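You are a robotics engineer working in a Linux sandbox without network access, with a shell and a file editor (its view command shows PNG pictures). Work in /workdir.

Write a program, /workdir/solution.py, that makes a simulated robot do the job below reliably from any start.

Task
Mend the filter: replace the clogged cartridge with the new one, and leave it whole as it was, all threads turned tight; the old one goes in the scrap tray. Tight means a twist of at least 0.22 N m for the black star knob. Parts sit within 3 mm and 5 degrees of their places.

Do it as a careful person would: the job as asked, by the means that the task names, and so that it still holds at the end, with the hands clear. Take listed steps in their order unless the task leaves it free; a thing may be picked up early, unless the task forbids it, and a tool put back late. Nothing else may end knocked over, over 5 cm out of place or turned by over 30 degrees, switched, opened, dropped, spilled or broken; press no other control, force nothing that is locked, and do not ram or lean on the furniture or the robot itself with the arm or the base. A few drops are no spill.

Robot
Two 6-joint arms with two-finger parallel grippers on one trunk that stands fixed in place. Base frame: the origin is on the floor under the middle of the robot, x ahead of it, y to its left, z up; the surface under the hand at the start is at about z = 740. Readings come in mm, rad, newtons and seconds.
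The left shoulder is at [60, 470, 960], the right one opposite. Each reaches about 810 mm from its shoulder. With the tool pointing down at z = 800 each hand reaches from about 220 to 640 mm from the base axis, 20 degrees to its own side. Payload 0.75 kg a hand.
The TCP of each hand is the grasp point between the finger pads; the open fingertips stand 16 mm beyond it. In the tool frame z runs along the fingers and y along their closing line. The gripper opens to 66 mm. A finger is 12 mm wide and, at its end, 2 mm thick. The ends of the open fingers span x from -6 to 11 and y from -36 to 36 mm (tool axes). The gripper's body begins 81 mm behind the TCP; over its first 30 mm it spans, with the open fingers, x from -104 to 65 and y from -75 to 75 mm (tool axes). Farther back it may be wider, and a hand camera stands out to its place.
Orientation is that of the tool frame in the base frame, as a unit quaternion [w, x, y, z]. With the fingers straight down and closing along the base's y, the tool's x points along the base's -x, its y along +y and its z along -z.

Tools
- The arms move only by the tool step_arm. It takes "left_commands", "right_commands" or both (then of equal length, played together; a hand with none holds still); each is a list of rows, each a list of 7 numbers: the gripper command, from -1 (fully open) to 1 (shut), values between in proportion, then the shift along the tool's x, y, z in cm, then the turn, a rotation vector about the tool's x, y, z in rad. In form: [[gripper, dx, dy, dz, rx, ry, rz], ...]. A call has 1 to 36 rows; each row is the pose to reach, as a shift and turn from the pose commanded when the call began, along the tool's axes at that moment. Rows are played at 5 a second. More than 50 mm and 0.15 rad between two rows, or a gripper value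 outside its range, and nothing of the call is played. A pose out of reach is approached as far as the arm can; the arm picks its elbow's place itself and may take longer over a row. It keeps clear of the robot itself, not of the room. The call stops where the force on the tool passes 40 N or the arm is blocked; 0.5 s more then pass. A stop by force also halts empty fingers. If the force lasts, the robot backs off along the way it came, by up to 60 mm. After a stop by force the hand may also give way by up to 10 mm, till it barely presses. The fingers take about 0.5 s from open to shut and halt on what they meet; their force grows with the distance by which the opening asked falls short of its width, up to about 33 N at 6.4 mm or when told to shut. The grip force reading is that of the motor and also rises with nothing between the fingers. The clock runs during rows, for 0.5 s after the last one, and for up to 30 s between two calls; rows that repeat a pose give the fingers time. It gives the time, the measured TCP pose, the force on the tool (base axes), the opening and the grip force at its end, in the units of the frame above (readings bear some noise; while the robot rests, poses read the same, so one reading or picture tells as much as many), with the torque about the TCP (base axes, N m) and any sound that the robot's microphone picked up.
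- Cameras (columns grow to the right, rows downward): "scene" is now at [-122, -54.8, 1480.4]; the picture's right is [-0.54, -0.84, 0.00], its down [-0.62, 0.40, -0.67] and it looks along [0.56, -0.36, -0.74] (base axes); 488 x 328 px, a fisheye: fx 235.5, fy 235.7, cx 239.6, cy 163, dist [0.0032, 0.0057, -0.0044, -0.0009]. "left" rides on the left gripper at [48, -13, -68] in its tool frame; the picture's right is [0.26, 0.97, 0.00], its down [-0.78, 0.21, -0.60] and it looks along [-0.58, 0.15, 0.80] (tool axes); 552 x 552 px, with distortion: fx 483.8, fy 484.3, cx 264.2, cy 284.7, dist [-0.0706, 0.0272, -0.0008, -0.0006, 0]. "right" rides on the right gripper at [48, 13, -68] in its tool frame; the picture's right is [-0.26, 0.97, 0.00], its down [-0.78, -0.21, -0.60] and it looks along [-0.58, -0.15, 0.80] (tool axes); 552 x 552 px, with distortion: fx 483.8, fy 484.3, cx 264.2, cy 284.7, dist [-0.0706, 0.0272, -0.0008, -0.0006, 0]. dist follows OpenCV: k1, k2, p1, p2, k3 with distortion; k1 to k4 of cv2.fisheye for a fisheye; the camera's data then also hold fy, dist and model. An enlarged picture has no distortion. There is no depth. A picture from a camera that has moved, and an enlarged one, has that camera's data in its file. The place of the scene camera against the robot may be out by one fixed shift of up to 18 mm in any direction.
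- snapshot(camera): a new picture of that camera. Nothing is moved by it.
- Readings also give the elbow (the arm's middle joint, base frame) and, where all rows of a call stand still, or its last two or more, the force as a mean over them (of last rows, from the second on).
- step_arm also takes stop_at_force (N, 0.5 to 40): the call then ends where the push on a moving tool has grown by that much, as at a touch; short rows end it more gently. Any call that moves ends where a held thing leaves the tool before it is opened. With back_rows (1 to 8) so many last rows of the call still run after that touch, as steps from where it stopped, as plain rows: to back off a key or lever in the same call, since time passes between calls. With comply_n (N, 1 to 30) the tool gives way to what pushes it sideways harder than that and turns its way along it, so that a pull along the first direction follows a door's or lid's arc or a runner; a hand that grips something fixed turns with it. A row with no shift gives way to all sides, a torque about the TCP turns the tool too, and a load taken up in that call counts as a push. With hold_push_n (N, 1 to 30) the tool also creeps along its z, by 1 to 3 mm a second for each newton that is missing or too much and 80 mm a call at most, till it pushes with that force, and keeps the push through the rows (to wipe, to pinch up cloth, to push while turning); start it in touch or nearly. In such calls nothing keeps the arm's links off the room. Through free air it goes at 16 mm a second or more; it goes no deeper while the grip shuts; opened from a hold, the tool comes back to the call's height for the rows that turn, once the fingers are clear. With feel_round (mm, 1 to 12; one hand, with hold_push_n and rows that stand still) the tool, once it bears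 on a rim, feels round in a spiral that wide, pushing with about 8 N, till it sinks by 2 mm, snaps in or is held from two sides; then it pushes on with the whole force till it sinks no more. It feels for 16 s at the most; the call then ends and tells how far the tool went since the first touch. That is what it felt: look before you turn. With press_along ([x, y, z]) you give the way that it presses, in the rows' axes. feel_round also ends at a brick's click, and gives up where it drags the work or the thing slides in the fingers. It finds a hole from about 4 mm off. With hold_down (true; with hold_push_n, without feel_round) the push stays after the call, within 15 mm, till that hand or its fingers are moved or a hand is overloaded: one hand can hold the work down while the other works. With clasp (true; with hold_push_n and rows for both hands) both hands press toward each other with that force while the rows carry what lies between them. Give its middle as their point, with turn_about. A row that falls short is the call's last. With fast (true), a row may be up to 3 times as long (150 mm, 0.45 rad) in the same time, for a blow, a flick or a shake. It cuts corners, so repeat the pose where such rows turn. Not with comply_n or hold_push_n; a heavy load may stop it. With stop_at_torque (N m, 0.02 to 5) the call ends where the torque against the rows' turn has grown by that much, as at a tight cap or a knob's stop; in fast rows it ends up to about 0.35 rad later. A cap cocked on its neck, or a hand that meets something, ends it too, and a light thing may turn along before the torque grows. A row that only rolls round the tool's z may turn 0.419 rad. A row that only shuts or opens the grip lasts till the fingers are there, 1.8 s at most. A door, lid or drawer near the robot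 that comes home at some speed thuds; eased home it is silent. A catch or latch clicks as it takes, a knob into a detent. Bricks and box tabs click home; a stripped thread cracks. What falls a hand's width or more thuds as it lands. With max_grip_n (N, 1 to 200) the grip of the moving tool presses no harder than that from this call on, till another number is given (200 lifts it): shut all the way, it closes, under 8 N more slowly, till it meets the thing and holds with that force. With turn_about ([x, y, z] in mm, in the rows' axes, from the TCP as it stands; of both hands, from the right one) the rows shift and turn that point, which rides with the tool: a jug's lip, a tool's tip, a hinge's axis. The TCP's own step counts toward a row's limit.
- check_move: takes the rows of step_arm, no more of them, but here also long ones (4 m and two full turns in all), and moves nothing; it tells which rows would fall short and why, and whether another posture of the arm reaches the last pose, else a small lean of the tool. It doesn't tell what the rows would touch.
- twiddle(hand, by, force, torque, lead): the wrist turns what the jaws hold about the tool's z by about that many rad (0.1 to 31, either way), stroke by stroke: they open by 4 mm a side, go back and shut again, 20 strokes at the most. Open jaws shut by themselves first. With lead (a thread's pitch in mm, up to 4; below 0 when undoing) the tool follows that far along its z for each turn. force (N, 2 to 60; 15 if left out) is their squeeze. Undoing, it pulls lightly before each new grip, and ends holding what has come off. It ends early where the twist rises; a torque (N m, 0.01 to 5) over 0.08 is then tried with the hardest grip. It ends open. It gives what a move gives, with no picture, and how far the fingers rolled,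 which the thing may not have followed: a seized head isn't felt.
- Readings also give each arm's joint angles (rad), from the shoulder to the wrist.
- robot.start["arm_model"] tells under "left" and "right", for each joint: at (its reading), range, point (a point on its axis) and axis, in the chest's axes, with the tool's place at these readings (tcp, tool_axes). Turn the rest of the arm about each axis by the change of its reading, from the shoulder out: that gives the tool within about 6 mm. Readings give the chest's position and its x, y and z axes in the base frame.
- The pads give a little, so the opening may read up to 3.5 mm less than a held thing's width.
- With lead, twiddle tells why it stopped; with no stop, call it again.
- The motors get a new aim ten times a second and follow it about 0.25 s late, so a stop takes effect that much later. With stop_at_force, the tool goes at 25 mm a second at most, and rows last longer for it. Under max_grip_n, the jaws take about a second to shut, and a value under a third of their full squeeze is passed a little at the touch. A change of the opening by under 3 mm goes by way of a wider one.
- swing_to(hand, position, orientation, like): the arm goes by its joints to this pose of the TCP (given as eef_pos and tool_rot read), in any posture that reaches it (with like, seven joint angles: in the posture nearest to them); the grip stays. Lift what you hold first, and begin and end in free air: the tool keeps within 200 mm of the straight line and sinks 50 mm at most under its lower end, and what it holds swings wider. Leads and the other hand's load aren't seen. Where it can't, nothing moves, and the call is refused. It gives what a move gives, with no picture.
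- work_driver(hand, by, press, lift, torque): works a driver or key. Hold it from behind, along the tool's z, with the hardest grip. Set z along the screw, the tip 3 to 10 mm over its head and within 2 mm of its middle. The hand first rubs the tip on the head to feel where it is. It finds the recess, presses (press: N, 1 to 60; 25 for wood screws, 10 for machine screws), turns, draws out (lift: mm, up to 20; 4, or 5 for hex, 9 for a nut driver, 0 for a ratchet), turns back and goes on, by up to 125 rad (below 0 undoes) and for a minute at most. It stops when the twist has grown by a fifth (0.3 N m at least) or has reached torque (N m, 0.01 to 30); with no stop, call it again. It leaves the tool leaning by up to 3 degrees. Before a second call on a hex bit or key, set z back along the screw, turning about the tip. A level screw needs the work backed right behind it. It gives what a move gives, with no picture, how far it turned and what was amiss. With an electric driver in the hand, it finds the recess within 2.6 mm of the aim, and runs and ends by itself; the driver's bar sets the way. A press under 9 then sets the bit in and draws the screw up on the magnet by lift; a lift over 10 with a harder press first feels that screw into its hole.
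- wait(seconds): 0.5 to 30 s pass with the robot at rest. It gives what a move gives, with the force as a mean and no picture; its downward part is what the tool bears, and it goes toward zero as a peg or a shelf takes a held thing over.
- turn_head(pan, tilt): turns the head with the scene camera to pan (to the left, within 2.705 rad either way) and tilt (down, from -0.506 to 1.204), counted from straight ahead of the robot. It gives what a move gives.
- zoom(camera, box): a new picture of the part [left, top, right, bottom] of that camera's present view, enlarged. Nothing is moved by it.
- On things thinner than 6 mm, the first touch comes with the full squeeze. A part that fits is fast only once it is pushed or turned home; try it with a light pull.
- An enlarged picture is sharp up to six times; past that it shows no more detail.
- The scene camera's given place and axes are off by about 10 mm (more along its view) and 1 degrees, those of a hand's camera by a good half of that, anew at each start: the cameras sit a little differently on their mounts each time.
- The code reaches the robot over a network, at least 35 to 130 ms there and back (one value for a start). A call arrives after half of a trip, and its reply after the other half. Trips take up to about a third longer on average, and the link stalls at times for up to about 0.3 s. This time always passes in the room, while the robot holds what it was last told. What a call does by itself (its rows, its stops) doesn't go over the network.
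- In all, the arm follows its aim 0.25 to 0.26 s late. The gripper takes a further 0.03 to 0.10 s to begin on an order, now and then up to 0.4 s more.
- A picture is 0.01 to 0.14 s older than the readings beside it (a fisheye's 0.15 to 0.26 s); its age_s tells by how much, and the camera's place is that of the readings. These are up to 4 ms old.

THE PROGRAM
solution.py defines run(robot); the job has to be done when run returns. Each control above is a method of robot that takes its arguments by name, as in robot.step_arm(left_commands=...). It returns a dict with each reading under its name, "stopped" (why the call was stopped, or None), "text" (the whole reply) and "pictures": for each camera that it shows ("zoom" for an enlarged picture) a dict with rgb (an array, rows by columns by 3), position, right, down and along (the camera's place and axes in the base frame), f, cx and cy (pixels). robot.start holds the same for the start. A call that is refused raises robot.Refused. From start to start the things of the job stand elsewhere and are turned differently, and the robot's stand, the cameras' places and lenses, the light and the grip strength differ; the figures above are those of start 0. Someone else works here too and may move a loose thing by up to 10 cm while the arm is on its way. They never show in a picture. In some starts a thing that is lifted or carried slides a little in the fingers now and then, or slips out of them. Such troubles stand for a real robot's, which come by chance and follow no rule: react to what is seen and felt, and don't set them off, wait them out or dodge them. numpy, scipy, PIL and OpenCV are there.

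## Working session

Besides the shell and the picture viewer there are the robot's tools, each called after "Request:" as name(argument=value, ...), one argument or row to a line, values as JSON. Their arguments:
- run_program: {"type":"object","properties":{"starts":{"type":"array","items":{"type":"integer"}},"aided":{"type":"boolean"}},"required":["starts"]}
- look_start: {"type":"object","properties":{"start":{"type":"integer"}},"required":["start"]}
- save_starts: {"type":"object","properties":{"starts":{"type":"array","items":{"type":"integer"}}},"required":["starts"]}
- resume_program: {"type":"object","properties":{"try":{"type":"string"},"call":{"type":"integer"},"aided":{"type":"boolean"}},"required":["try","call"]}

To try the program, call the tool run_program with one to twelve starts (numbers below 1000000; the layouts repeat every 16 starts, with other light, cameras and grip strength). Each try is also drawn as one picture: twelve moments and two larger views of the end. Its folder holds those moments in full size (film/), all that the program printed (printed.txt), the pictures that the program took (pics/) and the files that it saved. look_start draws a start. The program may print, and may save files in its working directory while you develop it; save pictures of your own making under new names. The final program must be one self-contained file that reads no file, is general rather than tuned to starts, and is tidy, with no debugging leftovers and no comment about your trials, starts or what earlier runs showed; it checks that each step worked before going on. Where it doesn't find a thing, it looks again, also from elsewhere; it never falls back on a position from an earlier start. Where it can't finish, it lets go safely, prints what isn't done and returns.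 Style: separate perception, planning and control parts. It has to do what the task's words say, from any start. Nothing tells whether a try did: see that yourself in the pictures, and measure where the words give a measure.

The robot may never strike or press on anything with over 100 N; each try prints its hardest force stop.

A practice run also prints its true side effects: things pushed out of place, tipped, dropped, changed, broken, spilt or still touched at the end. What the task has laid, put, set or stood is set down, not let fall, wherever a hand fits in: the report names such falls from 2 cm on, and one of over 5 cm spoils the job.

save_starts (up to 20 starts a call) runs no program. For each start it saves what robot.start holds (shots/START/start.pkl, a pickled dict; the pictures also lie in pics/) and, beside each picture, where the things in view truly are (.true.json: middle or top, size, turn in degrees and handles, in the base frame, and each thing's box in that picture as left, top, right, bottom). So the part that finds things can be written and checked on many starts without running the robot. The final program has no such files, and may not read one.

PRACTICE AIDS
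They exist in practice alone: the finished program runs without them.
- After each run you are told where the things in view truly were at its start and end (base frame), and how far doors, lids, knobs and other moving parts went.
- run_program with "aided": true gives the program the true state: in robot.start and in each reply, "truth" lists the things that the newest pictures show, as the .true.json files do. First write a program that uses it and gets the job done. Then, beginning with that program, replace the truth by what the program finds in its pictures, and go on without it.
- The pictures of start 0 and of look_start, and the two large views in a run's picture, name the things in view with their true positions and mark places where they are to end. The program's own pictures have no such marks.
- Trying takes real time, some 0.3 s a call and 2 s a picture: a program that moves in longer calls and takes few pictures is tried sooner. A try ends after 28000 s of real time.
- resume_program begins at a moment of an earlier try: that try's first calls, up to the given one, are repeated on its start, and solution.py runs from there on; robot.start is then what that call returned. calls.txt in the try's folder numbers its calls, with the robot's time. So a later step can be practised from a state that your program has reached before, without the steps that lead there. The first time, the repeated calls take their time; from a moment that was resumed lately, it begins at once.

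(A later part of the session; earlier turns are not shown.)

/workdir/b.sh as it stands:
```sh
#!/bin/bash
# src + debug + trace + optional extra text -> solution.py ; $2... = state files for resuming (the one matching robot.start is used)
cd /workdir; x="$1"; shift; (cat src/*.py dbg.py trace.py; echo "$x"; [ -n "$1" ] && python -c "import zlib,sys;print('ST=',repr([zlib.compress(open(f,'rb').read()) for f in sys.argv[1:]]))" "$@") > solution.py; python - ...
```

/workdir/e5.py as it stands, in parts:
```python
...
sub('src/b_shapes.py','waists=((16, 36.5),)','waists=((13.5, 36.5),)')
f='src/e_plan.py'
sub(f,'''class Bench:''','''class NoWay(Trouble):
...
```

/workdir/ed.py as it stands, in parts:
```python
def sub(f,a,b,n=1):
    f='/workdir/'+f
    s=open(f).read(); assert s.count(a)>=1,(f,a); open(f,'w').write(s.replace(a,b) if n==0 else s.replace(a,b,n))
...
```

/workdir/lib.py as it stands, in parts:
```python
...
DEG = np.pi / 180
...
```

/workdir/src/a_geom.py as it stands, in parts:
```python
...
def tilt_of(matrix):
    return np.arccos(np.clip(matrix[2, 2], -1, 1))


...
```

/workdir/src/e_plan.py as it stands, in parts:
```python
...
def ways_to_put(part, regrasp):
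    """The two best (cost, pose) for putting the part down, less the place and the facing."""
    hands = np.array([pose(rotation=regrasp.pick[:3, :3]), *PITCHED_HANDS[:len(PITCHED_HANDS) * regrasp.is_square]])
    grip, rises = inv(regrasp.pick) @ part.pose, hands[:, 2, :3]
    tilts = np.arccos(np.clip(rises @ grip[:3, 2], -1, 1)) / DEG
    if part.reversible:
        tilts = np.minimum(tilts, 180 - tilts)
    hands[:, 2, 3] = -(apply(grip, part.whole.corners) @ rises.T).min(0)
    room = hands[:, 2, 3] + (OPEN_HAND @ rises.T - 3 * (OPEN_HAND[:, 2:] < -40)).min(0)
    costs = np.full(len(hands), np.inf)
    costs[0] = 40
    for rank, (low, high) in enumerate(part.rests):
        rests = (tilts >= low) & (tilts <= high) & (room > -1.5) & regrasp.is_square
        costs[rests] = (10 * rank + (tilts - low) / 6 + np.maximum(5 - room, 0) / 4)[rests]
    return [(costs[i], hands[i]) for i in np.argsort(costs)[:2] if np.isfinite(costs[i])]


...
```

```bash
cd /workdir && cat src/f_arm.py; cat b.sh trace.py dbg.py drop1.py t13.py
```

```text
# =====================================================================================
# Control: one arm
# =====================================================================================

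SIDES = {"left": 1, "right": -1}
JOINTS = [0, 1, 3, 4, 5, 6]
NOMINAL_MOUNT = {"left": pose((47.6, -12.7, -68.3), turn([-0.54397, -0.41916, 1.26430])),
                 "right": pose((47.6, 12.7, -68.3), turn([-0.44883, -0.58271, 1.75925]))}


class Kinematics:
    def __init__(self, model, chest):
        self.at = np.array(model["at"])[JOINTS]
        self.limits = np.array(model["range"])[JOINTS]
        self.points = np.array(model["point"])[JOINTS] + chest
        self.axes = unit(np.array(model["axis"])[JOINTS])
        self.tool = pose(np.add(model["tcp"], chest), turn(rotvec_of(np.transpose(model["tool_axes"]))))
        self.shoulder = self.points[1]

    def forward(self, angles):
        """The tool's pose, its Jacobian, and a point on each joint."""
        link, axes, points = np.eye(4), [], []
        for axis, point, rotation in zip(self.axes, self.points, turn(self.axes * (angles - self.at)[:, None])):
            axes.append(link[:3, :3] @ axis)
            points.append(apply(link, point))
            link = link @ pose(point - rotation @ point, rotation)
        tool, axes, points = link @ self.tool, np.array(axes), np.array(points)
        return tool, np.r_[np.cross(axes, tool[:3, 3] - points).T, axes.T], points

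    def inverse(self, goal, angles):
        for _ in range(30):
            tool, jacobian, _ = self.forward(angles)
            step = np.linalg.lstsq(jacobian, gap(goal, tool), rcond=1e-7)[0]
            size = np.abs(step).max()
            angles = angles + step * min(1, 0.3 / max(size, 1e-9))
            angles[2] = max(angles[2], 0.3)
            if size < 1e-5:
                break
        return angles


class ErrorField:
    """How the hand's true pose differs from its reading: a Gaussian process over the arm's postures.

    It holds offsets of the joints, of the arm's foot and of the camera, and a small part that
    varies from posture to posture.
    """

    SCALES = np.r_[[0.5 * DEG] * 3, [2.4 * DEG] * 3, [7.0] * 3, [0.25 * DEG] * 2, 0.7 * DEG, [0.5] * 3, [0.3 * DEG] * 3]
    LOCAL = spread(0.45, 0.45, 0.45, 0.14, 0.14, 0.14)
    NOISE = spread(0.12, 0.12, 0.12, 0.05, 0.05, 0.04)

    def __init__(self, kinematics):
        self.kinematics = kinematics
        self.postures, self.features, self.errors, self.noises = [], [], [], []
        self.factor = self.weights = None

    def _features(self, angles):
        tool, jacobian, _ = self.kinematics.forward(angles)
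        foot = adjoint(pose((400, 0, TABLE) - tool[:3, 3]))
        return np.c_[jacobian, foot, np.kron(np.eye(2), tool[:3, :3])] * self.SCALES

    def _kernel(self, postures, features):
        """Covariance between the errors at these postures and those that were observed."""
        apart = ((np.array(postures)[:, None] - np.array(self.postures)) ** 2).sum(2)
        return np.vstack(features) @ np.vstack(self.features).T + np.kron(np.exp(-apart / 0.6), self.LOCAL)

    def observe(self, angles, error, doubt):
        self.postures.append(angles)
        self.features.append(self._features(angles))
        self.errors.append(error)
        self.noises.append(doubt + self.NOISE)
        matrix = self._kernel(self.postures, self.features)
        for i, noise in enumerate(self.noises):
            matrix[6 * i:6 * i + 6, 6 * i:6 * i + 6] += noise
        self.factor = cho_factor(matrix)
        self.weights = cho_solve(self.factor, np.concatenate(self.errors))

    def mean(self, angles):
        return self._kernel([angles], [self._features(angles)]) @ self.weights if self.errors else np.zeros(6)

    def doubt(self, angles):
        features = self._features(angles)
        doubt = features @ features.T + self.LOCAL + self.NOISE
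        if self.errors:
            kernel = self._kernel([angles], [features])
            doubt -= kernel @ cho_solve(self.factor, kernel.T)
        return doubt


class Arm:
    """Moves one hand to true poses, in spite of friction in the joints and errors in the readings.

    A joint only moves once its command leads it by a certain angle, which differs with the
    direction and the load. Paths are commanded with that lead.
    """

    STIFFNESS = np.array([43, 265, 227, 10.4, 37, 10.4]) * 1000

    def __init__(self, robot, name):
        self.robot, self.name, self.side = robot, name, SIDES[name]
        self.kinematics = Kinematics(robot.start["arm_model"][name], np.array(robot.start["chest position"]))
        self.field = ErrorField(self.kinematics)
        self.mount = NOMINAL_MOUNT[name]
        self.opening = OPEN
        self.held = None          # the part in the fingers
        self.grip = None          # its pose in the tool frame
        self.held_width = 0.0
        self.read(robot.start)
        self.command = self.reading
        self.adrift = True        # whether the commanded pose is only roughly known

    # ---- state

    def read(self, reply):
        w, x, y, z = reply[self.name + "_tool_rot"]
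        self.reading = pose(reply[self.name + "_eef_pos"], Rotation.from_quat([x, y, z, w]).as_matrix())
        self.joints = list(reply[self.name + "_joint angles"])
        self.angles = self.kinematics.inverse(self.reading, np.array(self.joints)[JOINTS])
        self.width = reply[self.name + "_width"]
        self.force = np.array(reply[self.name + "_ft_force"])
        self.torque = np.array(reply[self.name + "_wrist_torque"])
        self.stopped = reply["stopped"]
        if self.held:
            self.held.pose = self.pose @ self.grip

    @property
    def pose(self):
        return nudged(self.reading, self.field.mean(self.angles))

    @property
    def shoulder(self):
        """The shoulder's place, corrected as the wrist's is."""
        wrist = (0, 0, -HAND_LENGTH)
        return self.kinematics.shoulder + apply(self.pose, wrist) - apply(self.reading, wrist)

    def angles_for(self, goal, near):
        """Joint readings at which the hand truly has this pose."""
        for _ in range(2):
            aim = nudged(goal, -self.field.mean(near))
            near = self.kinematics.inverse(aim, near)
        low, high = self.kinematics.limits.T
        if norm(gap(aim, self.kinematics.forward(near)[0])) > 1 or (near < low).any() or (near > high).any():
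            raise NoWay(f"the {self.name} arm cannot reach {np.round(goal[:3, 3])}")
        return near

    def look(self):
        picture = Picture(self.robot.snapshot(camera=self.name)["pictures"][self.name])
        picture.camera = self.pose @ self.mount
        picture.cover_fingers(self.mount, self.width)
        return picture

    # ---- moving

    def _leads(self, angles, push=0.0):
        """The leads at which the joints begin to move backwards and forwards; push is downward, in N."""
        _, jacobian, points = self.kinematics.forward(angles)
        upper, fore = norm(points[2, :2] - points[1, :2]), norm(points[4, :2] - points[2, :2])
        shoulder = 12.3 + 0.09 * upper + 0.047 * fore
        leads = np.array([[-3.1, -shoulder, -15, -2.8, -4.4, -4.1], [2.5, -3.2, 2.2, 3.7, 5.3, 3.6]]) / 1000
        give, load = jacobian[2] / self.STIFFNESS, self.held.weight if self.held else 0.0
        return leads + give * (load - push) + np.outer([-0.4, 0.4], np.abs(give) * load)

    def send(self, rows, **options):
        """Command rows of (pose as it would be read, opening)."""
        for first in range(0, len(rows), 36):
            part = rows[first:first + 36]
            steps = [[1 - 2 * opening / OPEN, *(untwist(inv(self.command) @ goal) * [0.1, 0.1, 0.1, 1, 1, 1])]
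                     for goal, opening in part]
            self.read(self.robot.step_arm(**{self.name + "_commands": np.round(steps, 5).tolist()}, **options))
            self.command, self.opening = part[-1]
            if self.stopped:
                self.command, self.adrift = self.reading, True
                return

    def rows_along(self, start, path, openings, push=0.0):
        """Rows that lead the joints from start through the angles of the path."""
        marks = np.array([start, *path])
        ways = np.zeros(6)
        rows = []
        for i, (angles, opening) in enumerate(zip(marks, [self.opening, *openings])):
            ahead = marks[min(i + 1, len(path))] - marks[max(i - 1, 0)]
            ways = np.where(np.abs(ahead) > 4e-4, np.sign(ahead), ways)
            low, high = self._leads(angles, push * i / len(path))
            rows.append(((low + high) / 2 + ways * (high - low) / 2 * (0.8 if i == 0 else 1) + angles, opening))
        rows += [rows[-1], rows[-1], ((low + high) / 2 + angles, opening)]
        result, before = [], self.command
        for angles, opening in rows:
            goal = self.kinematics.forward(angles)[0]
            step = gap(goal, before)
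            count = int(max(norm(step[:3]) / 48, norm(step[3:]) / 0.146)) + 1
            result += [(stop, opening) for stop in between(before, goal, count)]
            before = goal
        return result

    def move(self, *goals, pace=30.0, opening=None, push=0.0, **options):
        """Go along straight lines through the true poses, at most pace mm a row."""
        if self.adrift:
            self.swing(self.kinematics.forward(self.angles + self._leads(self.angles).mean(0))[0], like=self.joints)
        path, here, angles = [], self.pose, self.angles
        for goal in goals:
            step = gap(goal, here)
            for stop in between(here, goal, int(max(norm(step[:3]) / pace, norm(step[3:]) / 0.125)) + 1):
                angles = self.angles_for(stop, angles)
                path.append(angles)
            here = goal
        openings = [self.opening if opening is None else opening] * len(path)
        self.send(self.rows_along(self.angles, path, openings, push), **options)

    def settle(self, goal, tolerance, **options):
        """Move to the goal, and again until the hand lies within the tolerance of it."""
        aim = goal
        for attempt in range(4):
            self.move(aim, **options)
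            miss = gap(goal, self.pose)[:3]
            if self.stopped or norm(miss * [1, 1, 0.5]) <= tolerance:
                break
            if attempt:
                aim = pose(0.6 * miss) @ aim

    def strokes(self, middle, count, way, pitch_of_thread, opening, **options):
        """Turn what stands under the hand: shut, turn, open, turn back. way is 1 for clockwise.

        middle is the hand's pose halfway through a stroke; it begins and ends at a stroke's start.
        """
        climb = -way * pitch_of_thread * STROKE / (2 * np.pi)
        if abs(pitch_of(middle)) < DEG:
            cycle = [(0, 0, 0), (0.5, 0, 0), (1, 0, 0), (1, 0, 0), (1, 1, opening), (0.5, 1, opening), (0, 1, opening)]
            rows = [(self.command @ shift(z=-climb * (stroke + done)) @ spin(way * STROKE * part), width)
                    for stroke in range(count) for part, done, width in cycle]
            for first in range(0, len(rows), 35):
                self.send(rows[first:first + 35], **options)
                if self.stopped:
                    break
            return
        sweep = [0, 0, *np.linspace(0, 1, 7), 1]
        cycle = [(part, part, 0) for part in sweep] + [(1 - part, 1, opening) for part in sweep]
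        path, angles = [], self.angles
        for stroke in range(count):
            for part, done, _ in cycle:
                hand = nudged(middle, np.array([0, 0, climb * (stroke + done), 0, 0, way * STROKE * (0.5 - part)]))
                angles = self.angles_for(hand, angles)
                path.append(angles)
        self.send(self.rows_along(path[0], path, [width for _, _, width in cycle] * count), **options)

    def twist_on(self, angle):
        """Turn the command clockwise about the upright through the TCP; gives the twist that is felt."""
        upright = self.pose[2, :3]
        self.send([(self.command @ pose(rotation=turn(-upright * angle)), self.opening)] * 2)
        return self.torque[2]

    def set_opening(self, opening, **options):
        self.send([(self.command, opening)] * 2, **options)

    def swing(self, goal, **options):
        """Go to a pose by the joints, which also makes the commanded pose known."""
        x, y, z, w = Rotation.from_matrix(goal[:3, :3]).as_quat()
        self.read(self.robot.swing_to(hand=self.name, position=goal[:3, 3].tolist(), orientation=[w, x, y, z],
                                      **options))
        self.command, self.adrift = goal, bool(self.stopped)

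    # ---- learning where the hand truly is

    def locate(self, picture, landmark, others=(), loose=np.zeros((6, 6))):
        """Correct the hand's pose by a landmark in its picture; loose is the doubt of the landmark's pose.

        Gives the landmark's pose as the corrected hand sees it, or None if it was not seen well.
        """
        to_mark = adjoint(inv(landmark.pose) @ pose(self.pose[:3, 3]))
        doubt = to_mark @ self.field.doubt(self.angles) @ to_mark.T
        _, fit = sight(picture, landmark.shape, landmark.pose, 2 * doubt + loose, others)
        if fit.share < 0.55 or fit.count < 50 or fit.surprise > 25:
            return None
        noise = inv(to_mark.T @ fit.information @ to_mark + inv(spread(30, 30, 30, 10, 10, 10)))
        noise += inv(to_mark) @ loose @ inv(to_mark).T
        self.field.observe(self.angles, gap(landmark.pose @ inv(self.mount @ fit.placed), self.reading), noise)
        picture.camera = self.pose @ self.mount
        return picture.camera @ fit.placed

    def see_grip(self, picture):
        """Measure how the held part lies in the fingers; it may have slid or swung."""
        to_part = adjoint(inv(self.grip))
        doubt = to_part @ spread(1.2, 0.7, 1.2, 0.8, 1.5, 1.5) @ to_part.T
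        swung = to_part @ spread(3, 0.8, 3, 1, 8, 2) @ to_part.T
        fit, *slid = (search(picture, self.held.shape, inv(self.mount) @ pose(-drop * self.pose[2, :3]) @ self.grip, how)
                      for drop, how in ((0, doubt), (3, doubt), (6, doubt), (9, doubt), (12, doubt), (3, swung)))
        if max(map(Fit.merit, slid)) > fit.merit() + 0.08:
            fit = max(slid, key=Fit.merit)
        if fit.merit() > 0.4:
            self.grip = self.mount @ fit.placed
        self.held.pose = self.pose @ self.grip
        return fit.merit() > 0.4


class Head:
    """The scene camera, turned to the table; correction removes the error of its given pose."""

    def __init__(self, robot):
        self.robot = robot
        robot.turn_head(pan=0.0, tilt=0.93)
        self.wide = Picture(robot.snapshot(camera="scene")["pictures"]["scene"])
        self.correction = np.eye(4)

    def view(self, place=(420, 0, TABLE), half=480.0):
        """An enlarged picture of the table round the place."""
        corners = np.array(place) + np.array([(x, y, 0) for x in (-0.4, 0.4) for y in (-1, 1)]) * half
< truncated lines 308-346 >
...t['centre'],t['tilt'])
OFF=np.zeros(3); JOB=None; FITS=[]
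def wrapm(cls,name,after=None,before=None):
    f=getattr(cls,name)
    def g(self,*a,**k):
        if before: before(self,*a,**k)
        r=f(self,*a,**k)
        if after: after(r,self,*a,**k)
        return r
    setattr(cls,name,g)
_search=search
def search(*a,**k):
    f=_search(*a,**k); FITS.append(f); return f
def fs(): 
    s=' '.join('%.2f/%d/%.0f'%(f.share,f.count,f.surprise) for f in FITS[-2:]); FITS.clear(); return s
def save_pic(p,arm=None):
    d={a:b for a,b in p.__dict__.items() if a not in('tones','_blurred','_nearness','_grain','rgb','covered')}
    d['things']=[(t.name,t.pose) for t in JOB.bench.things()]; d['truth']=SPY.last; d['png']=cv2.imencode('.jpg',p.rgb,[1,97])[1]; d['off']=OFF
    if arm: d.update(mount=arm.mount,width=arm.width,hand=arm.pose,held=arm.held and arm.held.name)
    pickle.dump(d,open('p%04d.pkl'%SPY.n,'wb'))
def _look(r,arm): global PIC,P0; PIC=r; P0=arm.pose
wrapm(Arm,'look',_look)
def _loc(r,arm,p,*a,**k):
    save_pic(p,arm)
    if r is not None or arm.held: L('   loc',fs(),gap(arm.pose,P0)*DD if r is not None else '-')
wrapm(Arm,'locate',_loc)
def _sg0(arm,p): global G0; G0=arm.grip
wrapm(Arm,'see_grip',lambda r,arm,p:L('   grip',fs(),adjoint(G0)@untwist(inv(G0)@arm.grip)*DD,'w',arm.width,terr(arm.held)),_sg0)
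wrapm(Job,'spot',lambda r,j,arm,part:L('   spot',part.name,fs(),part.pose[:3,3]-[0,0,TABLE],'hand',(arm.pose[:3,3]-part.pose[:3,3]-UP*part.grip),terr(part)))
wrapm(Head,'view',lambda r,h,*a:save_pic(r))
wrapm(Job,'find',lambda r,j,t:L('  found',t.name,fs(),t.pose[:3,3],terr(t)))
wrapm(Job,'grasp',lambda r,j,arm,p,*a:L('  grasped',arm.width,terr(p)))
wrapm(Job,'examine',lambda r,j,p,pl:L('  examine',pl,'%.2f'%r[0],'' if r[1] is None else '%s tilt %.0f'%(apply(r[1],UP*p.height/2),tilt_of(r[1])/DEG)))
wrapm(Job,'follow',lambda r,j,arm,p:L('   follow tilt %.0f'%(tilt_of(p.pose)/DEG),terr(p)))
wrapm(Job,'take_fallen',None,lambda j,p,h:L('  RIGHT',p.name,'tilt %.0f'%(tilt_of(p.pose)/DEG),h.arm.name,'cost %.1f pitch %.0f -> %.0f facing %.0f -> %.0f'%(h.cost,*[f(x)/DEG for f in (pitch_of,facing) for x in (h.pick,h.put)]),h.height,h.is_square,h.opening,h.put[:3,3],'to tilt %.0f'%(tilt_of(h.put@inv(h.pick)@p.pose)/DEG)))
wrapm(Job,'tighten',lambda r,j,k,h:L('  twist',r,[(t['yaw'],t['foot_top_z'][0]) for t in SPY.last if 'knob' in t['name']]))
def hs(h): return '%s cost %.1f pitch %.0f facing %.0f'%(h.arm.name,h.cost,h.pitch/DEG,h.facing/DEG)+('' if h.target is None else ' -> %s %.0f'%(h.target[:3,3],h.last_facing/DEG))
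wrapm(Job,'approach',None,lambda j,p,h:L('  approach',p.name,hs(h)))
wrapm(Job,'set_down',None,lambda j,p,h:L('  set down',hs(h)))
def _mv(r,j,arm,*g,**k):
    if k.get('push'): L('   push',k['push'],'miss',gap(arm.pose,g[-1])[:3],'F',arm.force,arm.held and terr(arm.held))
wrapm(Job,'move',_mv)
def _st(r,arm,goal,tol,**k):
    if arm.held or norm(gap(arm.pose,goal)[:3])>2.5: L('   settle',gap(arm.pose,goal)[:3],arm.held and terr(arm.held))
wrapm(Arm,'settle',_st)
def _pf(r,j,where,seen):
    global OFF
    t=[t for t in SPY.start.get('truth',[]) if t['name']=='filter hood']
    if t: OFF=(where[:3,3]-t[0]['centre'])*[1,1,0]
    L('  filter',where[:3,3],'yaw %.1f'%(yaw_of(where)/DEG),'off',OFF)
wrapm(Job,'place_filter',_pf)
_fm=find_mount
def find_mount(v,n):
    m,s=_fm(v,n); L('  mount %.2f'%s,untwist(inv(n)@m)*DD); return m,s
class Pk(pickle.Pickler):
    def persistent_id(s,o):
        if o is SPY: return 'robot'
        for n in 'HOUSING HOOD KNOB SPRING PLATE CARTRIDGE TRAY LEAFLET ROBOT_PLATE WHOLE_HOOD WHOLE_KNOB WHOLE_SPRING WHOLE_PLATE WHOLE_CARTRIDGE'.split():
            if o is globals()[n]: return n
    def reducer_override(s,o):
        if type(o).__name__ in('Job','Bench','Arm','Head','Thing','Part','Kinematics','ErrorField','Picture') and not isinstance(o,type):
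            d=dict(o.__dict__); d.pop('reply',None)
            if 'tones' in d: d['tones']=d['_grain']=d['_nearness']=d['_blurred']=None; d['covered']=d['covered'][:1,:1]; d['rgb']=None
            if d.get('bare') is not None: d['bare']=np.packbits(d['bare'])
            return getattr,(__import__('types').SimpleNamespace(x=__import__('types').SimpleNamespace(_c=type(o).__name__)),'x'),d
        return NotImplemented
def revive(o,memo):
    if type(o).__name__=='SimpleNamespace':
        if id(o) not in memo:
            c=globals()[o._c]; n=memo[id(o)]=c.__new__(c)
            n.__dict__.update({k:revive(v,memo) for k,v in o.__dict__.items() if k!='_c'})
            if o._c=='Picture': n.covered=np.zeros(n.size[::-1],bool)
            if o._c=='Bench' and n.bare is not None: n.bare=np.unpackbits(n.bare)[:n.overview.size.prod()].reshape(n.overview.size[::-1])>0
        return memo[id(o)]
    if isinstance(o,list): return [revive(v,memo) for v in o]
    if isinstance(o,dict): return {k:revive(v,memo) for k,v in o.items()}
    return o
class Up(pickle.Unpickler):
    def persistent_load(s,i): return SPY if i=='robot' else globals()[i]
STOP_AT=99
def run(robot):
    global SPY,JOB,OFF
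    SPY=Spy(robot); first=0
    if 'ST' in globals():
        import io,zlib
        first,SPY.n,OFF,JOB=min((Up(io.BytesIO(zlib.decompress(s))).load() for s in ST),key=lambda e:sum(norm(a.reading[:3,3]-robot.start[a.name+'_eef_pos']) for a in e[3].arms)); JOB=revive(JOB,{})
        fresh=filter_parts()
        for k,p in JOB.bench.parts.items(): p.__dict__.update({a:b for a,b in fresh[k].__dict__.items() if a not in('pose','doubt') and True})
        for a in JOB.arms: a.__dict__.setdefault('adrift',True); a.__dict__.setdefault('held_width',0); a.read(robot.start)
        if 'patch' in globals(): patch(JOB)
    else: JOB=Job(SPY)
    steps=JOB.steps()
    for i,(name,step,args) in list(enumerate(steps))[first:STOP_AT]:
        Pk(open('st%02d_%d.st'%(i,SPY.n),'wb')).dump((i,SPY.n,OFF,JOB)); L('STEP',i,name)
        try: step(*args)
        except Exception as e:
            L('FAILED',i,name,repr(e),fs()); L('TRACE',traceback.format_exc()); return
    L('DONE')
_ra=Arm.rows_along
def rows_along(self,start,path,openings,push=0.0):
    global LASTPATH
    LASTPATH=(start,path,push); return _ra(self,start,path,openings,push)
Arm.rows_along=rows_along
def _am(r,arm,*g,**k):
    start,path,push=LASTPATH
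    with open('moves.pk','ab') as f: pickle.dump(dict(n=SPY.n,arm=arm.name,start=start,path=np.array(path[-4:]),rows=len(path),push=push,end=arm.angles,cmd=arm.kinematics.inverse(arm.command,arm.angles),held=arm.held and arm.held.name,F=arm.force,miss=gap(arm.pose,g[-1]),stopped=arm.stopped,leads=arm._leads(path[-1],push),J=arm.kinematics.forward(arm.angles)[1]),f)
wrapm(Arm,'move',_am)

import pickle, time, traceback
np.set_printoptions(precision=1,suppress=True,linewidth=200)
DD=np.r_[1,1,1,57.3,57.3,57.3]
def overlay(pic,items,name,k=1):
    im=cv2.resize((255*(pic.rgb[:,:,::-1]/255.)**0.7).astype(np.uint8),None,fx=k,fy=k,interpolation=cv2.INTER_CUBIC)
    for shape,where in items:
        others=[(s,inv(pic.camera)@w) for s,w in items if w is not where]
        if len(shape.curves):
          for u in visible_edges(pic,shape,inv(pic.camera)@where,others)[1]: cv2.circle(im,tuple(np.round(((u+.5)*k-.5)*16).astype(int)),14,(0,255,255),-1,cv2.LINE_AA,4)
    cv2.imwrite(name if name.endswith('jpg') else name+'.png',im)
def unkeep(f):
    d=pickle.load(open(f,'rb')); p=Picture.__new__(Picture); p.__dict__.update(d); p._nearness=p._grain=None; p._blurred={}
    p.tones=cv2.GaussianBlur(np.sqrt(p.rgb.astype(np.float32)/255+0.004),(0,0),0.8); return p
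def load(f):
    d=pickle.load(open(f,'rb')); d['rgb']=cv2.imdecode(d.pop('png'),1); p=Picture.__new__(Picture); p.__dict__.update(d); p._nearness=p._grain=None; p._blurred={}
    p.tones=cv2.GaussianBlur(np.sqrt(p.rgb.astype(np.float32)/255+0.004),(0,0),0.8); p.covered=np.zeros(p.rgb.shape[:2],bool)
    if 'mount' in d: p.cover_fingers(p.mount,p.width)
    p.bench=Bench(); names=dict(d['things'])
    for t in [p.bench.housing,p.bench.tray,p.bench.leaflet,*p.bench.parts.values()]: t.pose=names.get(t.name)
    return p
def crop(p,point,half=70,k=2,marks=()):
    u=p.pixels_of(np.array(point,float)); M=np.float32([[k,0,k*(half-u[0])],[0,k,k*(half-u[1])]])
    im=cv2.warpAffine((255*(p.rgb[:,:,::-1]/255.)**0.7).astype(np.uint8),M,(2*half*k,2*half*k),flags=cv2.INTER_CUBIC)
    for m in marks: cv2.circle(im,tuple(np.round((M@[*m,1])*16).astype(int)),12,(0,255,255),-1,cv2.LINE_AA,4)
    return im
def sheet(ims,cols,name):
    ims=list(ims); ims+=[ims[0]*0]*(-len(ims)%cols); cv2.imwrite(name,np.vstack([np.hstack(ims[i:i+cols]) for i in range(0,len(ims),cols)]))
def truth_of(part,near):
    c=[t for t in SPY.last if t['name']==TN[part.name]]
    return min(c,key=lambda t:norm(np.array(t['centre'])+OFF-near)) if c else None
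def patch(job):
    global STOP_AT
    STOP_AT=0; b=job.bench; rng=np.random.default_rng(SPY.n)
    for key in ('left knob','right knob','plate','spring','new','hood'):
      try:
        part=b.parts[key]; hold=plan_carry(b,job.arms,part,lambda arm:spots_aside(b,part,[arm.shoulder])); arm=hold.arm
        job.approach(part,hold); job.grasp(arm,part); job.draw_out(arm,part)
        for _ in range(200):
            r=rng.uniform(30,170) if key!='hood' else rng.uniform(190,260)
            at=b.housing.pose[:3,3]+r*heading(rng.uniform(-3.2,3.2))+UP*(rng.uniform(125,150)+part.grip)
            goal=hand_pose(at,np.arctan2(*(at-arm.shoulder)[1::-1])+rng.uniform(-.6,.6),rng.uniform(0,75)*DEG)
            if 300<at[0]<500 and posture_costs(arm.shoulder,[goal])[0]<1: break
        job.travel(arm,goal); arm.held=None; arm.set_opening(OPEN); SPY.wait(seconds=2); part.pose=None
        job.take_overview(); n0=SPY.n; t=truth_of(part,at*[1,1,0]+[0,0,760])
        if 'knob' in key:
            o=b.parts['right knob' if key=='left knob' else 'left knob']
            t=max([t for t in SPY.last if t['name']==TN[part.name]],key=lambda t:norm(np.array(t['centre'])+OFF-o.pose[:3,3]))
        c=np.array(t['centre'])+OFF; _print(key,'from',at,'pitch %.0f'%(pitch_of(goal)/DEG),'->',t['centre'],t['tilt'])
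        job.head.view(c,130); ns=[n0,SPY.n]
        arm=min(job.arms,key=lambda a:norm(c-a.shoulder)); out=np.arctan2(*(c-arm.shoulder)[1::-1])
        for h,y in ((max(c[2]+90,TABLE+150),out-.7),(max(c[2]+65,TABLE+125),out+.7)):
            job.travel(arm,least_pitch(arm,[c[0],c[1],h],y),OPEN); job.look(arm); ns.append(SPY.n)
        part.pose=standing(c,0,t['centre'][2]-part.height/2)
        open('drops.txt','a').write(repr((key,t,ns))+'\n')
      except Exception as e: _print(key,repr(e)[:100])
from lib import *
import json,sys,types
from multiprocessing import Pool
def mkarms():
    st=pickle.load(open('shots/0/start.pkl','rb')); return [Arm(types.SimpleNamespace(start=st),n) for n in SIDES]
def setup(s,arms):
    import os
    f='tmp/bench%d.pk'%s
    if not os.path.exists(f): pickle.dump([t.pose for t in setup0(s,arms).things()],open(f,'wb'))
    p=unkeep('runs/018_start%d/z.pkl'%s); P=pickle.load(open(f,'rb')); b=Bench()
    for t,w in zip([b.housing,b.tray,b.leaflet,b.robot_plate,*b.parts.values()],P): t.pose=w
    p.camera=b.housing.pose@inv(find_filter(p))@p.camera; b.overview=p; b.bare=table_mask(p)[0]
    return b
def setup0(s,arms):
    p=unkeep('runs/018_start%d/z.pkl'%s); T={t['name']:t for t in json.load(open('shots/%d/pics/000_scene.true.json'%s))['things'] if 'centre' in t}
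    w=find_filter(p); F=standing(T['filter hood']['centre']); p.camera=F@inv(w)@p.camera
    b=Bench(); b.housing.pose=F; b.overview=p; b.bare=table_mask(p)[0]; b.tray.pose=find_tray(p)
    for k,q in b.parts.items(): q.pose=F@shift(0,q.aside,78 if q.aside else q.seat)
    b.parts['new'].pose=standing(T['cartridge']['centre']); b.leaflet.pose=find_leaflet(p,b.things())
    for k in('left knob','right knob','hood','spring','plate'):
        q=b.parts[k]; q.pose=plan_carry(b,arms,q,lambda a:spots_aside(b,q,[a.shoulder])).target
    return b
def go(arm,*goals):
    here,ang=arm.pose,arm.angles; worst=0
    for g in goals:
        st=gap(g,here)
        for s in between(here,g,int(max(norm(st[:3])/30,norm(st[3:])/.125))+1):
            n=arm.angles_for(s,ang); worst=max(worst,np.abs(n-ang).max()); ang=n
        here=g
    arm.reading,arm.angles=here,ang
    a=np.ravel(wrist_angles(arm.shoulder,here[None])[1:]); return worst,a,ang[3:]
def rest(arm):
    arm.held=None; arm.reading=rest_of(arm); arm.angles=arm.angles_for(arm.reading,np.array([0.2,0,1.5,0,1.3,0.2]))
REST={'left knob':[40,90,180],'plate':[35,128,180],'spring':[90],'new':[90],'hood':[128]}
def one(seed):
    rng=np.random.default_rng(seed); arms=mkarms(); s=rng.choice([0,1,3,4,6,8,10,11,12,13,14,15]); b=setup(s,arms)
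    key=list(REST)[seed%5]; q=b.parts[key]; tilt=rng.choice(REST[key]); body=q.whole.corners
    while 1:
        at=b.housing.pose[:3,3]+rng.uniform(60,230)*heading(rng.uniform(-3.2,3.2))
        w=pose(at,turn(UP*rng.uniform(-3.2,3.2))@turn([0,tilt*DEG,0])); w=shift(z=TABLE-apply(w,body)[:,2].min())@w
        if b.room(apply(w,body),q).min()>0.5 and at[0]>215: break
    q.pose=w; out='%3d L%-2d %-9s %3d at %s rel %s room %3.0f:'%(seed,s,key,tilt,at[:2].round(),(at-b.housing.pose[:3,3])[:2].round(),b.room(apply(w,body),q).min()); t0=time.time()
    busy=None
    def travel(arm,goal):
        nonlocal busy
        if busy is not arm and busy: go(busy,*plan_route(b,busy,rest_of(busy)))
        busy=arm; return go(arm,*plan_route(b,arm,goal))
    try:
      for a in arms: rest(a)
      for n in range(6):
        cams=[]
        for k in range(2 if n==0 else 1):
            for i,(arm,h) in enumerate(plan_views(b,arms,q.middle(),busy,cams)):
                try: travel(arm,h); cams.append(h@arm.mount); break
                except NoWay: out+=' (v)'
            else: out+=' NOVIEW'
        pl=plan_righting(b,arms,q)
        if not np.isfinite(pl.cost): out+=' NONE (%d reach)'%len(list(pinches(arms,q))); break
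        arm=pl.arm; w=pl.put@inv(pl.pick)@q.pose; t2=tilt_of(w)/DEG; t2=min(t2,180-t2) if q.reversible else t2
        j=[travel(arm,pl.pick@shift(z=-STAND_OFF)),go(arm,pl.pick)]
        arm.held,arm.grip=q,inv(pl.pick)@q.pose; go(arm,shift(z=6)@pl.pick@shift(z=-30))
        j+=[travel(arm,shift(z=30)@pl.put),go(arm,pl.put)]; arm.held=None; q.pose=w
        go(arm,pl.put@shift(z=-STAND_OFF)); j.append(travel(arm,rest_of(arm)))
        out+=' | %s%s c%.0f %.0f>%.0f t%.0f j%.1f'%(arm.name[0],'' if pl.is_square else '*',pl.cost,180-tilt_of(pl.pick)/DEG,pitch_of(pl.put)/DEG,t2,max(x[0] for x in j))
        r=min([0]+REST[key],key=lambda r:abs(r-t2))
        if r==0 or t2<q.rests[0][1]: out+=' OK'; break
        a=w[:3,2]; w=pose(w[:3,3],turn(UP*np.arctan2(a[1],a[0]))@turn([0,r*DEG,0])); q.pose=shift(z=TABLE-apply(w,body)[:,2].min())@w
    except Trouble as e: out+=' TROUBLE %s'%e
    return out+' %.0fs'%(time.time()-t0)
if __name__=='__main__':
    cv2.setNumThreads(0)
    for r in Pool().imap(one,eval(sys.argv[1])): print(r)
```

```bash
cd /workdir && tail -12 src/f_arm.py; cat b.sh; head -32 trace.py; cat lib.sh; cat ed.py; cat t9.py; cat t12.py
```

```text
        self.correction = np.eye(4)

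    def view(self, place=(420, 0, TABLE), half=480.0):
        """An enlarged picture of the table round the place."""
        corners = np.array(place) + np.array([(x, y, 0) for x in (-0.4, 0.4) for y in (-1, 1)]) * half
        pixels = self.wide.pixels_of(apply(inv(self.correction), corners))
        low, high = np.maximum(pixels.min(0), 0), np.minimum(pixels.max(0), self.wide.size - 1)
        box = [int(edge) for edge in (*low, *high)]
        picture = Picture(self.robot.zoom(camera="scene", box=box)["pictures"]["zoom"])
        picture.camera = self.correction @ picture.camera
        return picture

#!/bin/bash
# src + debug + trace + optional extra text -> solution.py ; $2... = state files for resuming (the one matching robot.start is used)
cd /workdir; x="$1"; shift; (cat src/*.py dbg.py trace.py; echo "$x"; [ -n "$1" ] && python -c "import zlib,sys;print('ST=',repr([zlib.compress(open(f,'rb').read()) for f in sys.argv[1:]]))" "$@") > solution.py; python -m py_compile solution.py

# ---- tracing (development only)
class Spy:
    """counts calls, remembers the truth"""
    def __init__(s,r,n=0): s.r=r; s.start=r.start; s.Refused=r.Refused; s.n=n; s.truth={}; s.clock=0; s.last=[]
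    def __getattr__(s,name):
        f=getattr(s.r,name)
        def g(**k):
            try: out=f(**k)
            finally: s.n+=1
            s.clock=out.get('clock',s.clock)
            if 'truth' in out: s.last=out['truth']
            if out.get('stopped'): L('   STOP',out['stopped'][:110])
            for l in out.get('text','').split('\n'):
                if any(w in l.lower() for w in('sound','thud','crack','click')): L('   HEARD',l[:150])
            return out
        return g
_print=print
def L(*a):
    with open('log.txt','a') as f: _print('%4d %4.0f'%(SPY.n,SPY.clock),*a,file=f)
    if a[0] in('FAILED','DONE','   HEARD','SAYS'): _print(SPY.n,*a)
def print(*a): L('SAYS',*a)
TN={'clogged cartridge':'clogged cartridge','new cartridge':'cartridge','pressure plate':'pressure plate','spring':'filter spring','hood':'filter hood','left knob':'black star knob','right knob':'black star knob','scrap tray':'scrap tray'}
def terr(part):
    """estimate minus truth (frame offset removed by the filter's first place)"""
    c=[t for t in SPY.last if t['name']==TN.get(part.name) and 'centre' in t]
    if not c or part.pose is None: return ''
    m=apply(part.pose,UP*getattr(part,'height',30)/2)-OFF; t=min(c,key=lambda t:norm(m-t['centre']))
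    return 'err %s tilt %s'%(m-t['centre'],t['tilt'])
OFF=np.zeros(3); JOB=None; FITS=[]
def wrapm(cls,name,after=None,before=None):
    f=getattr(cls,name)
#!/bin/bash
cd /workdir; cat src/*.py dbg.py > lib.py
def sub(f,a,b,n=1):
    f='/workdir/'+f
    s=open(f).read(); assert s.count(a)>=1,(f,a); open(f,'w').write(s.replace(a,b) if n==0 else s.replace(a,b,n))
def between(f,a,b,new):
    """replace from the start of a up to (not including) b"""
    f='/workdir/'+f
    s=open(f).read(); i=s.index(a); j=s.index(b,i+1) if b else len(s); open(f,'w').write(s[:i]+new+s[j:])
from drops import *
import sys
from multiprocessing import Pool
def cases():
    C=[]
    for i,(key,t,fs) in enumerate(DROPS):
        for j,f in enumerate(fs[1:]): C.append((i,key,t,f))
    return C
def one(c):
    i,key,t,f=c; p=load(f); b=p.bench; part=b.parts[key]; part.pose=None
    t=truth(p,t); c=np.array(t['centre'])+p.off; u=p.pixels_of(c)
    rad=0.3*part.size()*p.focal[0]/norm(c-p.camera[:3,3])
    if not p.shows(u,rad): return None
    t0=time.time(); cl=clues(p,part,b); d=[norm(x-c) for x in cl]
    k=int(np.argmin(d)) if d else -1
    place=cl[k] if d and d[k]<part.size() else c
    cs=Scrutiny(p,part,place,b).candidates(); m,where=cs[0]
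    half=int(0.7*part.size()*p.focal[0]/norm(c-p.camera[:3,3]))+8
    marks=visible_edges(p,part.whole,inv(p.camera)@where,[])[1] if where is not None else []
    im=cv2.resize(crop(p,c,half,3,marks),(200,200),interpolation=cv2.INTER_AREA)
    s='%2d %-10s %s clue %d/%d %3.0f | merit %.2f'%(i,key,'hand ' if hasattr(p,'mount') else 'scene',k,len(cl),d[k] if d else -1,m)
    if where is not None:
        s+=' tilt %3.0f/%3d err %s gap %.1f %.0fs'%(tilt_of(where)/DEG,t['tilt'],apply(where,UP*part.height/2)-c,b.gap_under(part,where),time.time()-t0)+' | '+' '.join('%.2f@%.0f'%(m,tilt_of(w)/DEG) for m,w in cs[1:])
        cv2.putText(im,'%d %d/%d %.2f'%(i,tilt_of(where)/DEG,t['tilt'],m),(2,12),0,.45,(0,255,255))
    return s,im
if __name__=='__main__':
    cv2.setNumThreads(0)
    C=[c for c in cases() if len(sys.argv)<2 or any(a in c[1] for a in sys.argv[1:])]
    R=[r for r in Pool().map(one,C,1) if r]
    for s,_ in R: print(s)
    sheet([im for _,im in R],8,'tmp/a.png')
from lib import *
import glob,sys
from multiprocessing import Pool
def one(a):
    f,key=a; p=load(f); b=p.bench
    if not hasattr(p,'mount') or p.held or b.leaflet.pose is None or b.parts['new'].pose is None: return []
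    if norm(p.camera[:3,3]-b.housing.pose[:3,3])>420: return []
    part=b.parts[key]; b.parts['twin']=copy(part); part.pose=None; out=[]
    for place in clues(p,part,b)[:3]:
        if norm(place-p.camera[:3,3])>330 or not p.shows(p.pixels_of(place),30): continue
        m,w=Scrutiny(p,part,place,b).candidates()[0]
        c=apply(w,UP*part.height/2); half=int(0.7*part.size()*p.focal[0]/norm(c-p.camera[:3,3]))+8
        im=cv2.resize(crop(p,c,half,2,visible_edges(p,part.whole,inv(p.camera)@w,[])[1]),(180,180),interpolation=cv2.INTER_AREA)
        cv2.putText(im,'%s %.2f'%(key,m),(2,12),0,.45,(0,255,255)); out.append((key,m,im,f))
    return out
if __name__=='__main__':
    cv2.setNumThreads(0); rng=np.random.default_rng(1)
    fs=sorted(glob.glob('runs/027*/p*.pkl')); keys=['left knob','plate','spring','new','old','hood']
    jobs=[(f,k) for k in keys for f in rng.choice(fs,{'spring':150,'hood':40}.get(k,70))]
    R=sum(Pool().map(one,jobs,1),[]); ims=[]
    for k in keys:
        r=sorted([x for x in R if x[0]==k],key=lambda x:-x[1]); print(k,len(r),np.round([x[1] for x in r[:8]],2).tolist()); ims+=[x[2] for x in r[:8]]+[np.zeros((180,180,3),np.uint8)]*(8-len(r))
    sheet(ims,8,'tmp/a.png')
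```

```bash
cd /workdir && export OMP_NUM_THREADS=1 OPENBLAS_NUM_THREADS=1 && python - <<'E'
from ed import *
sub('src/e_plan.py','''    for rank, (low, high) in enumerate(part.rests):
        rests = (tilts >= low) & (tilts <= high) & (room > -1.5) & regrasp.is_square
        costs[rests] = (10 * rank + (tilts - low) / 6 + np.maximum(5 - room, 0) / 4)[rests]
''','''    for rank, (low, high) in enumerate(part.rests):
        if rank == 0 or high + 12 < tilt_of(part.pose) / DEG:
            rests = (tilts >= low) & (tilts <= high) & (room > -1.5) & regrasp.is_square
            costs[rests] = (10 * rank + (tilts - low) / 6 + np.maximum(5 - room, 0) / 4)[rests]
''')
E
./lib.sh; ./b.sh ""; (python t13.py "range(40)" > tmp/t13.out 2>&1 &) ; echo ok
```

```text
ok
```

Request:
run_program(
  starts=[8],
  aided=true,
)

```text
start 8: the program ran to its end; ended at 826 s after 320 calls; force stops 0; side effects: fl old is still touched; picture: runs/034_start8/film.png
truly, at the start (base frame, mm): cartridge middle [473.0, -265.0, 782.0], turned -90.0 degrees; filter hood middle [415.0, 70.0, 853.0], turned -90.0 degrees; black star knob middle [415.0, 128.0, 830.0], turned -90.0 degrees; black star knob middle [415.0, 12.0, 830.0], turned -90.0 degrees; scrap top [495.0, 320.0, 744.0], turned -90.0 degrees; scrap tray middle [495.0, 320.0, 755.0], turned -90.0 degrees
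truly, at the end (base frame, mm): cartridge middle [473.0, -265.0, 782.0], turned -90.0 degrees; pressure plate middle [281.0, -24.0, 754.0], turned -120.0 degrees; filter spring middle [301.0, 156.0, 751.0], turned -98.0 degrees; filter hood middle [322.0, 393.0, 783.0], turned -90.0 degrees; black star knob middle [324.0, 234.0, 752.0], turned 1.0 degrees; black star knob middle [281.0, 77.0, 752.0], turned 107.0 degrees; clogged cartridge middle [263.0, 511.0, 972.0], turned -45.0 degrees; scrap top [495.0, 320.0, 744.0], turned -90.0 degrees; scrap tray middle [495.0, 320.0, 755.0], turned -90.0 degrees
263 SAYS Looking again: the scrap tray is not where it was.
268 SAYS Looking again: the scrap tray is not where it was.
273 SAYS Looking again: the scrap tray is not where it was.
278 SAYS Looking again: the scrap tray is not where it was.
283 SAYS Looking again: the scrap tray is not where it was.
288 SAYS Looking again: the scrap tray is not where it was.
293 SAYS Looking again: the scrap tray is not where it was.
298 SAYS Looking again: the scrap tray is not where it was.
303 SAYS Looking again: the scrap tray is not where it was.
308 SAYS Looking again: the scrap tray is not where it was.
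313 SAYS Looking again: the scrap tray is not where it was.
318 SAYS Looking again: the scrap tray is not where it was.
320 FAILED 6 put the clogged cartridge in the scrap tray Trouble('the clogged cartridge keeps getting away')
```

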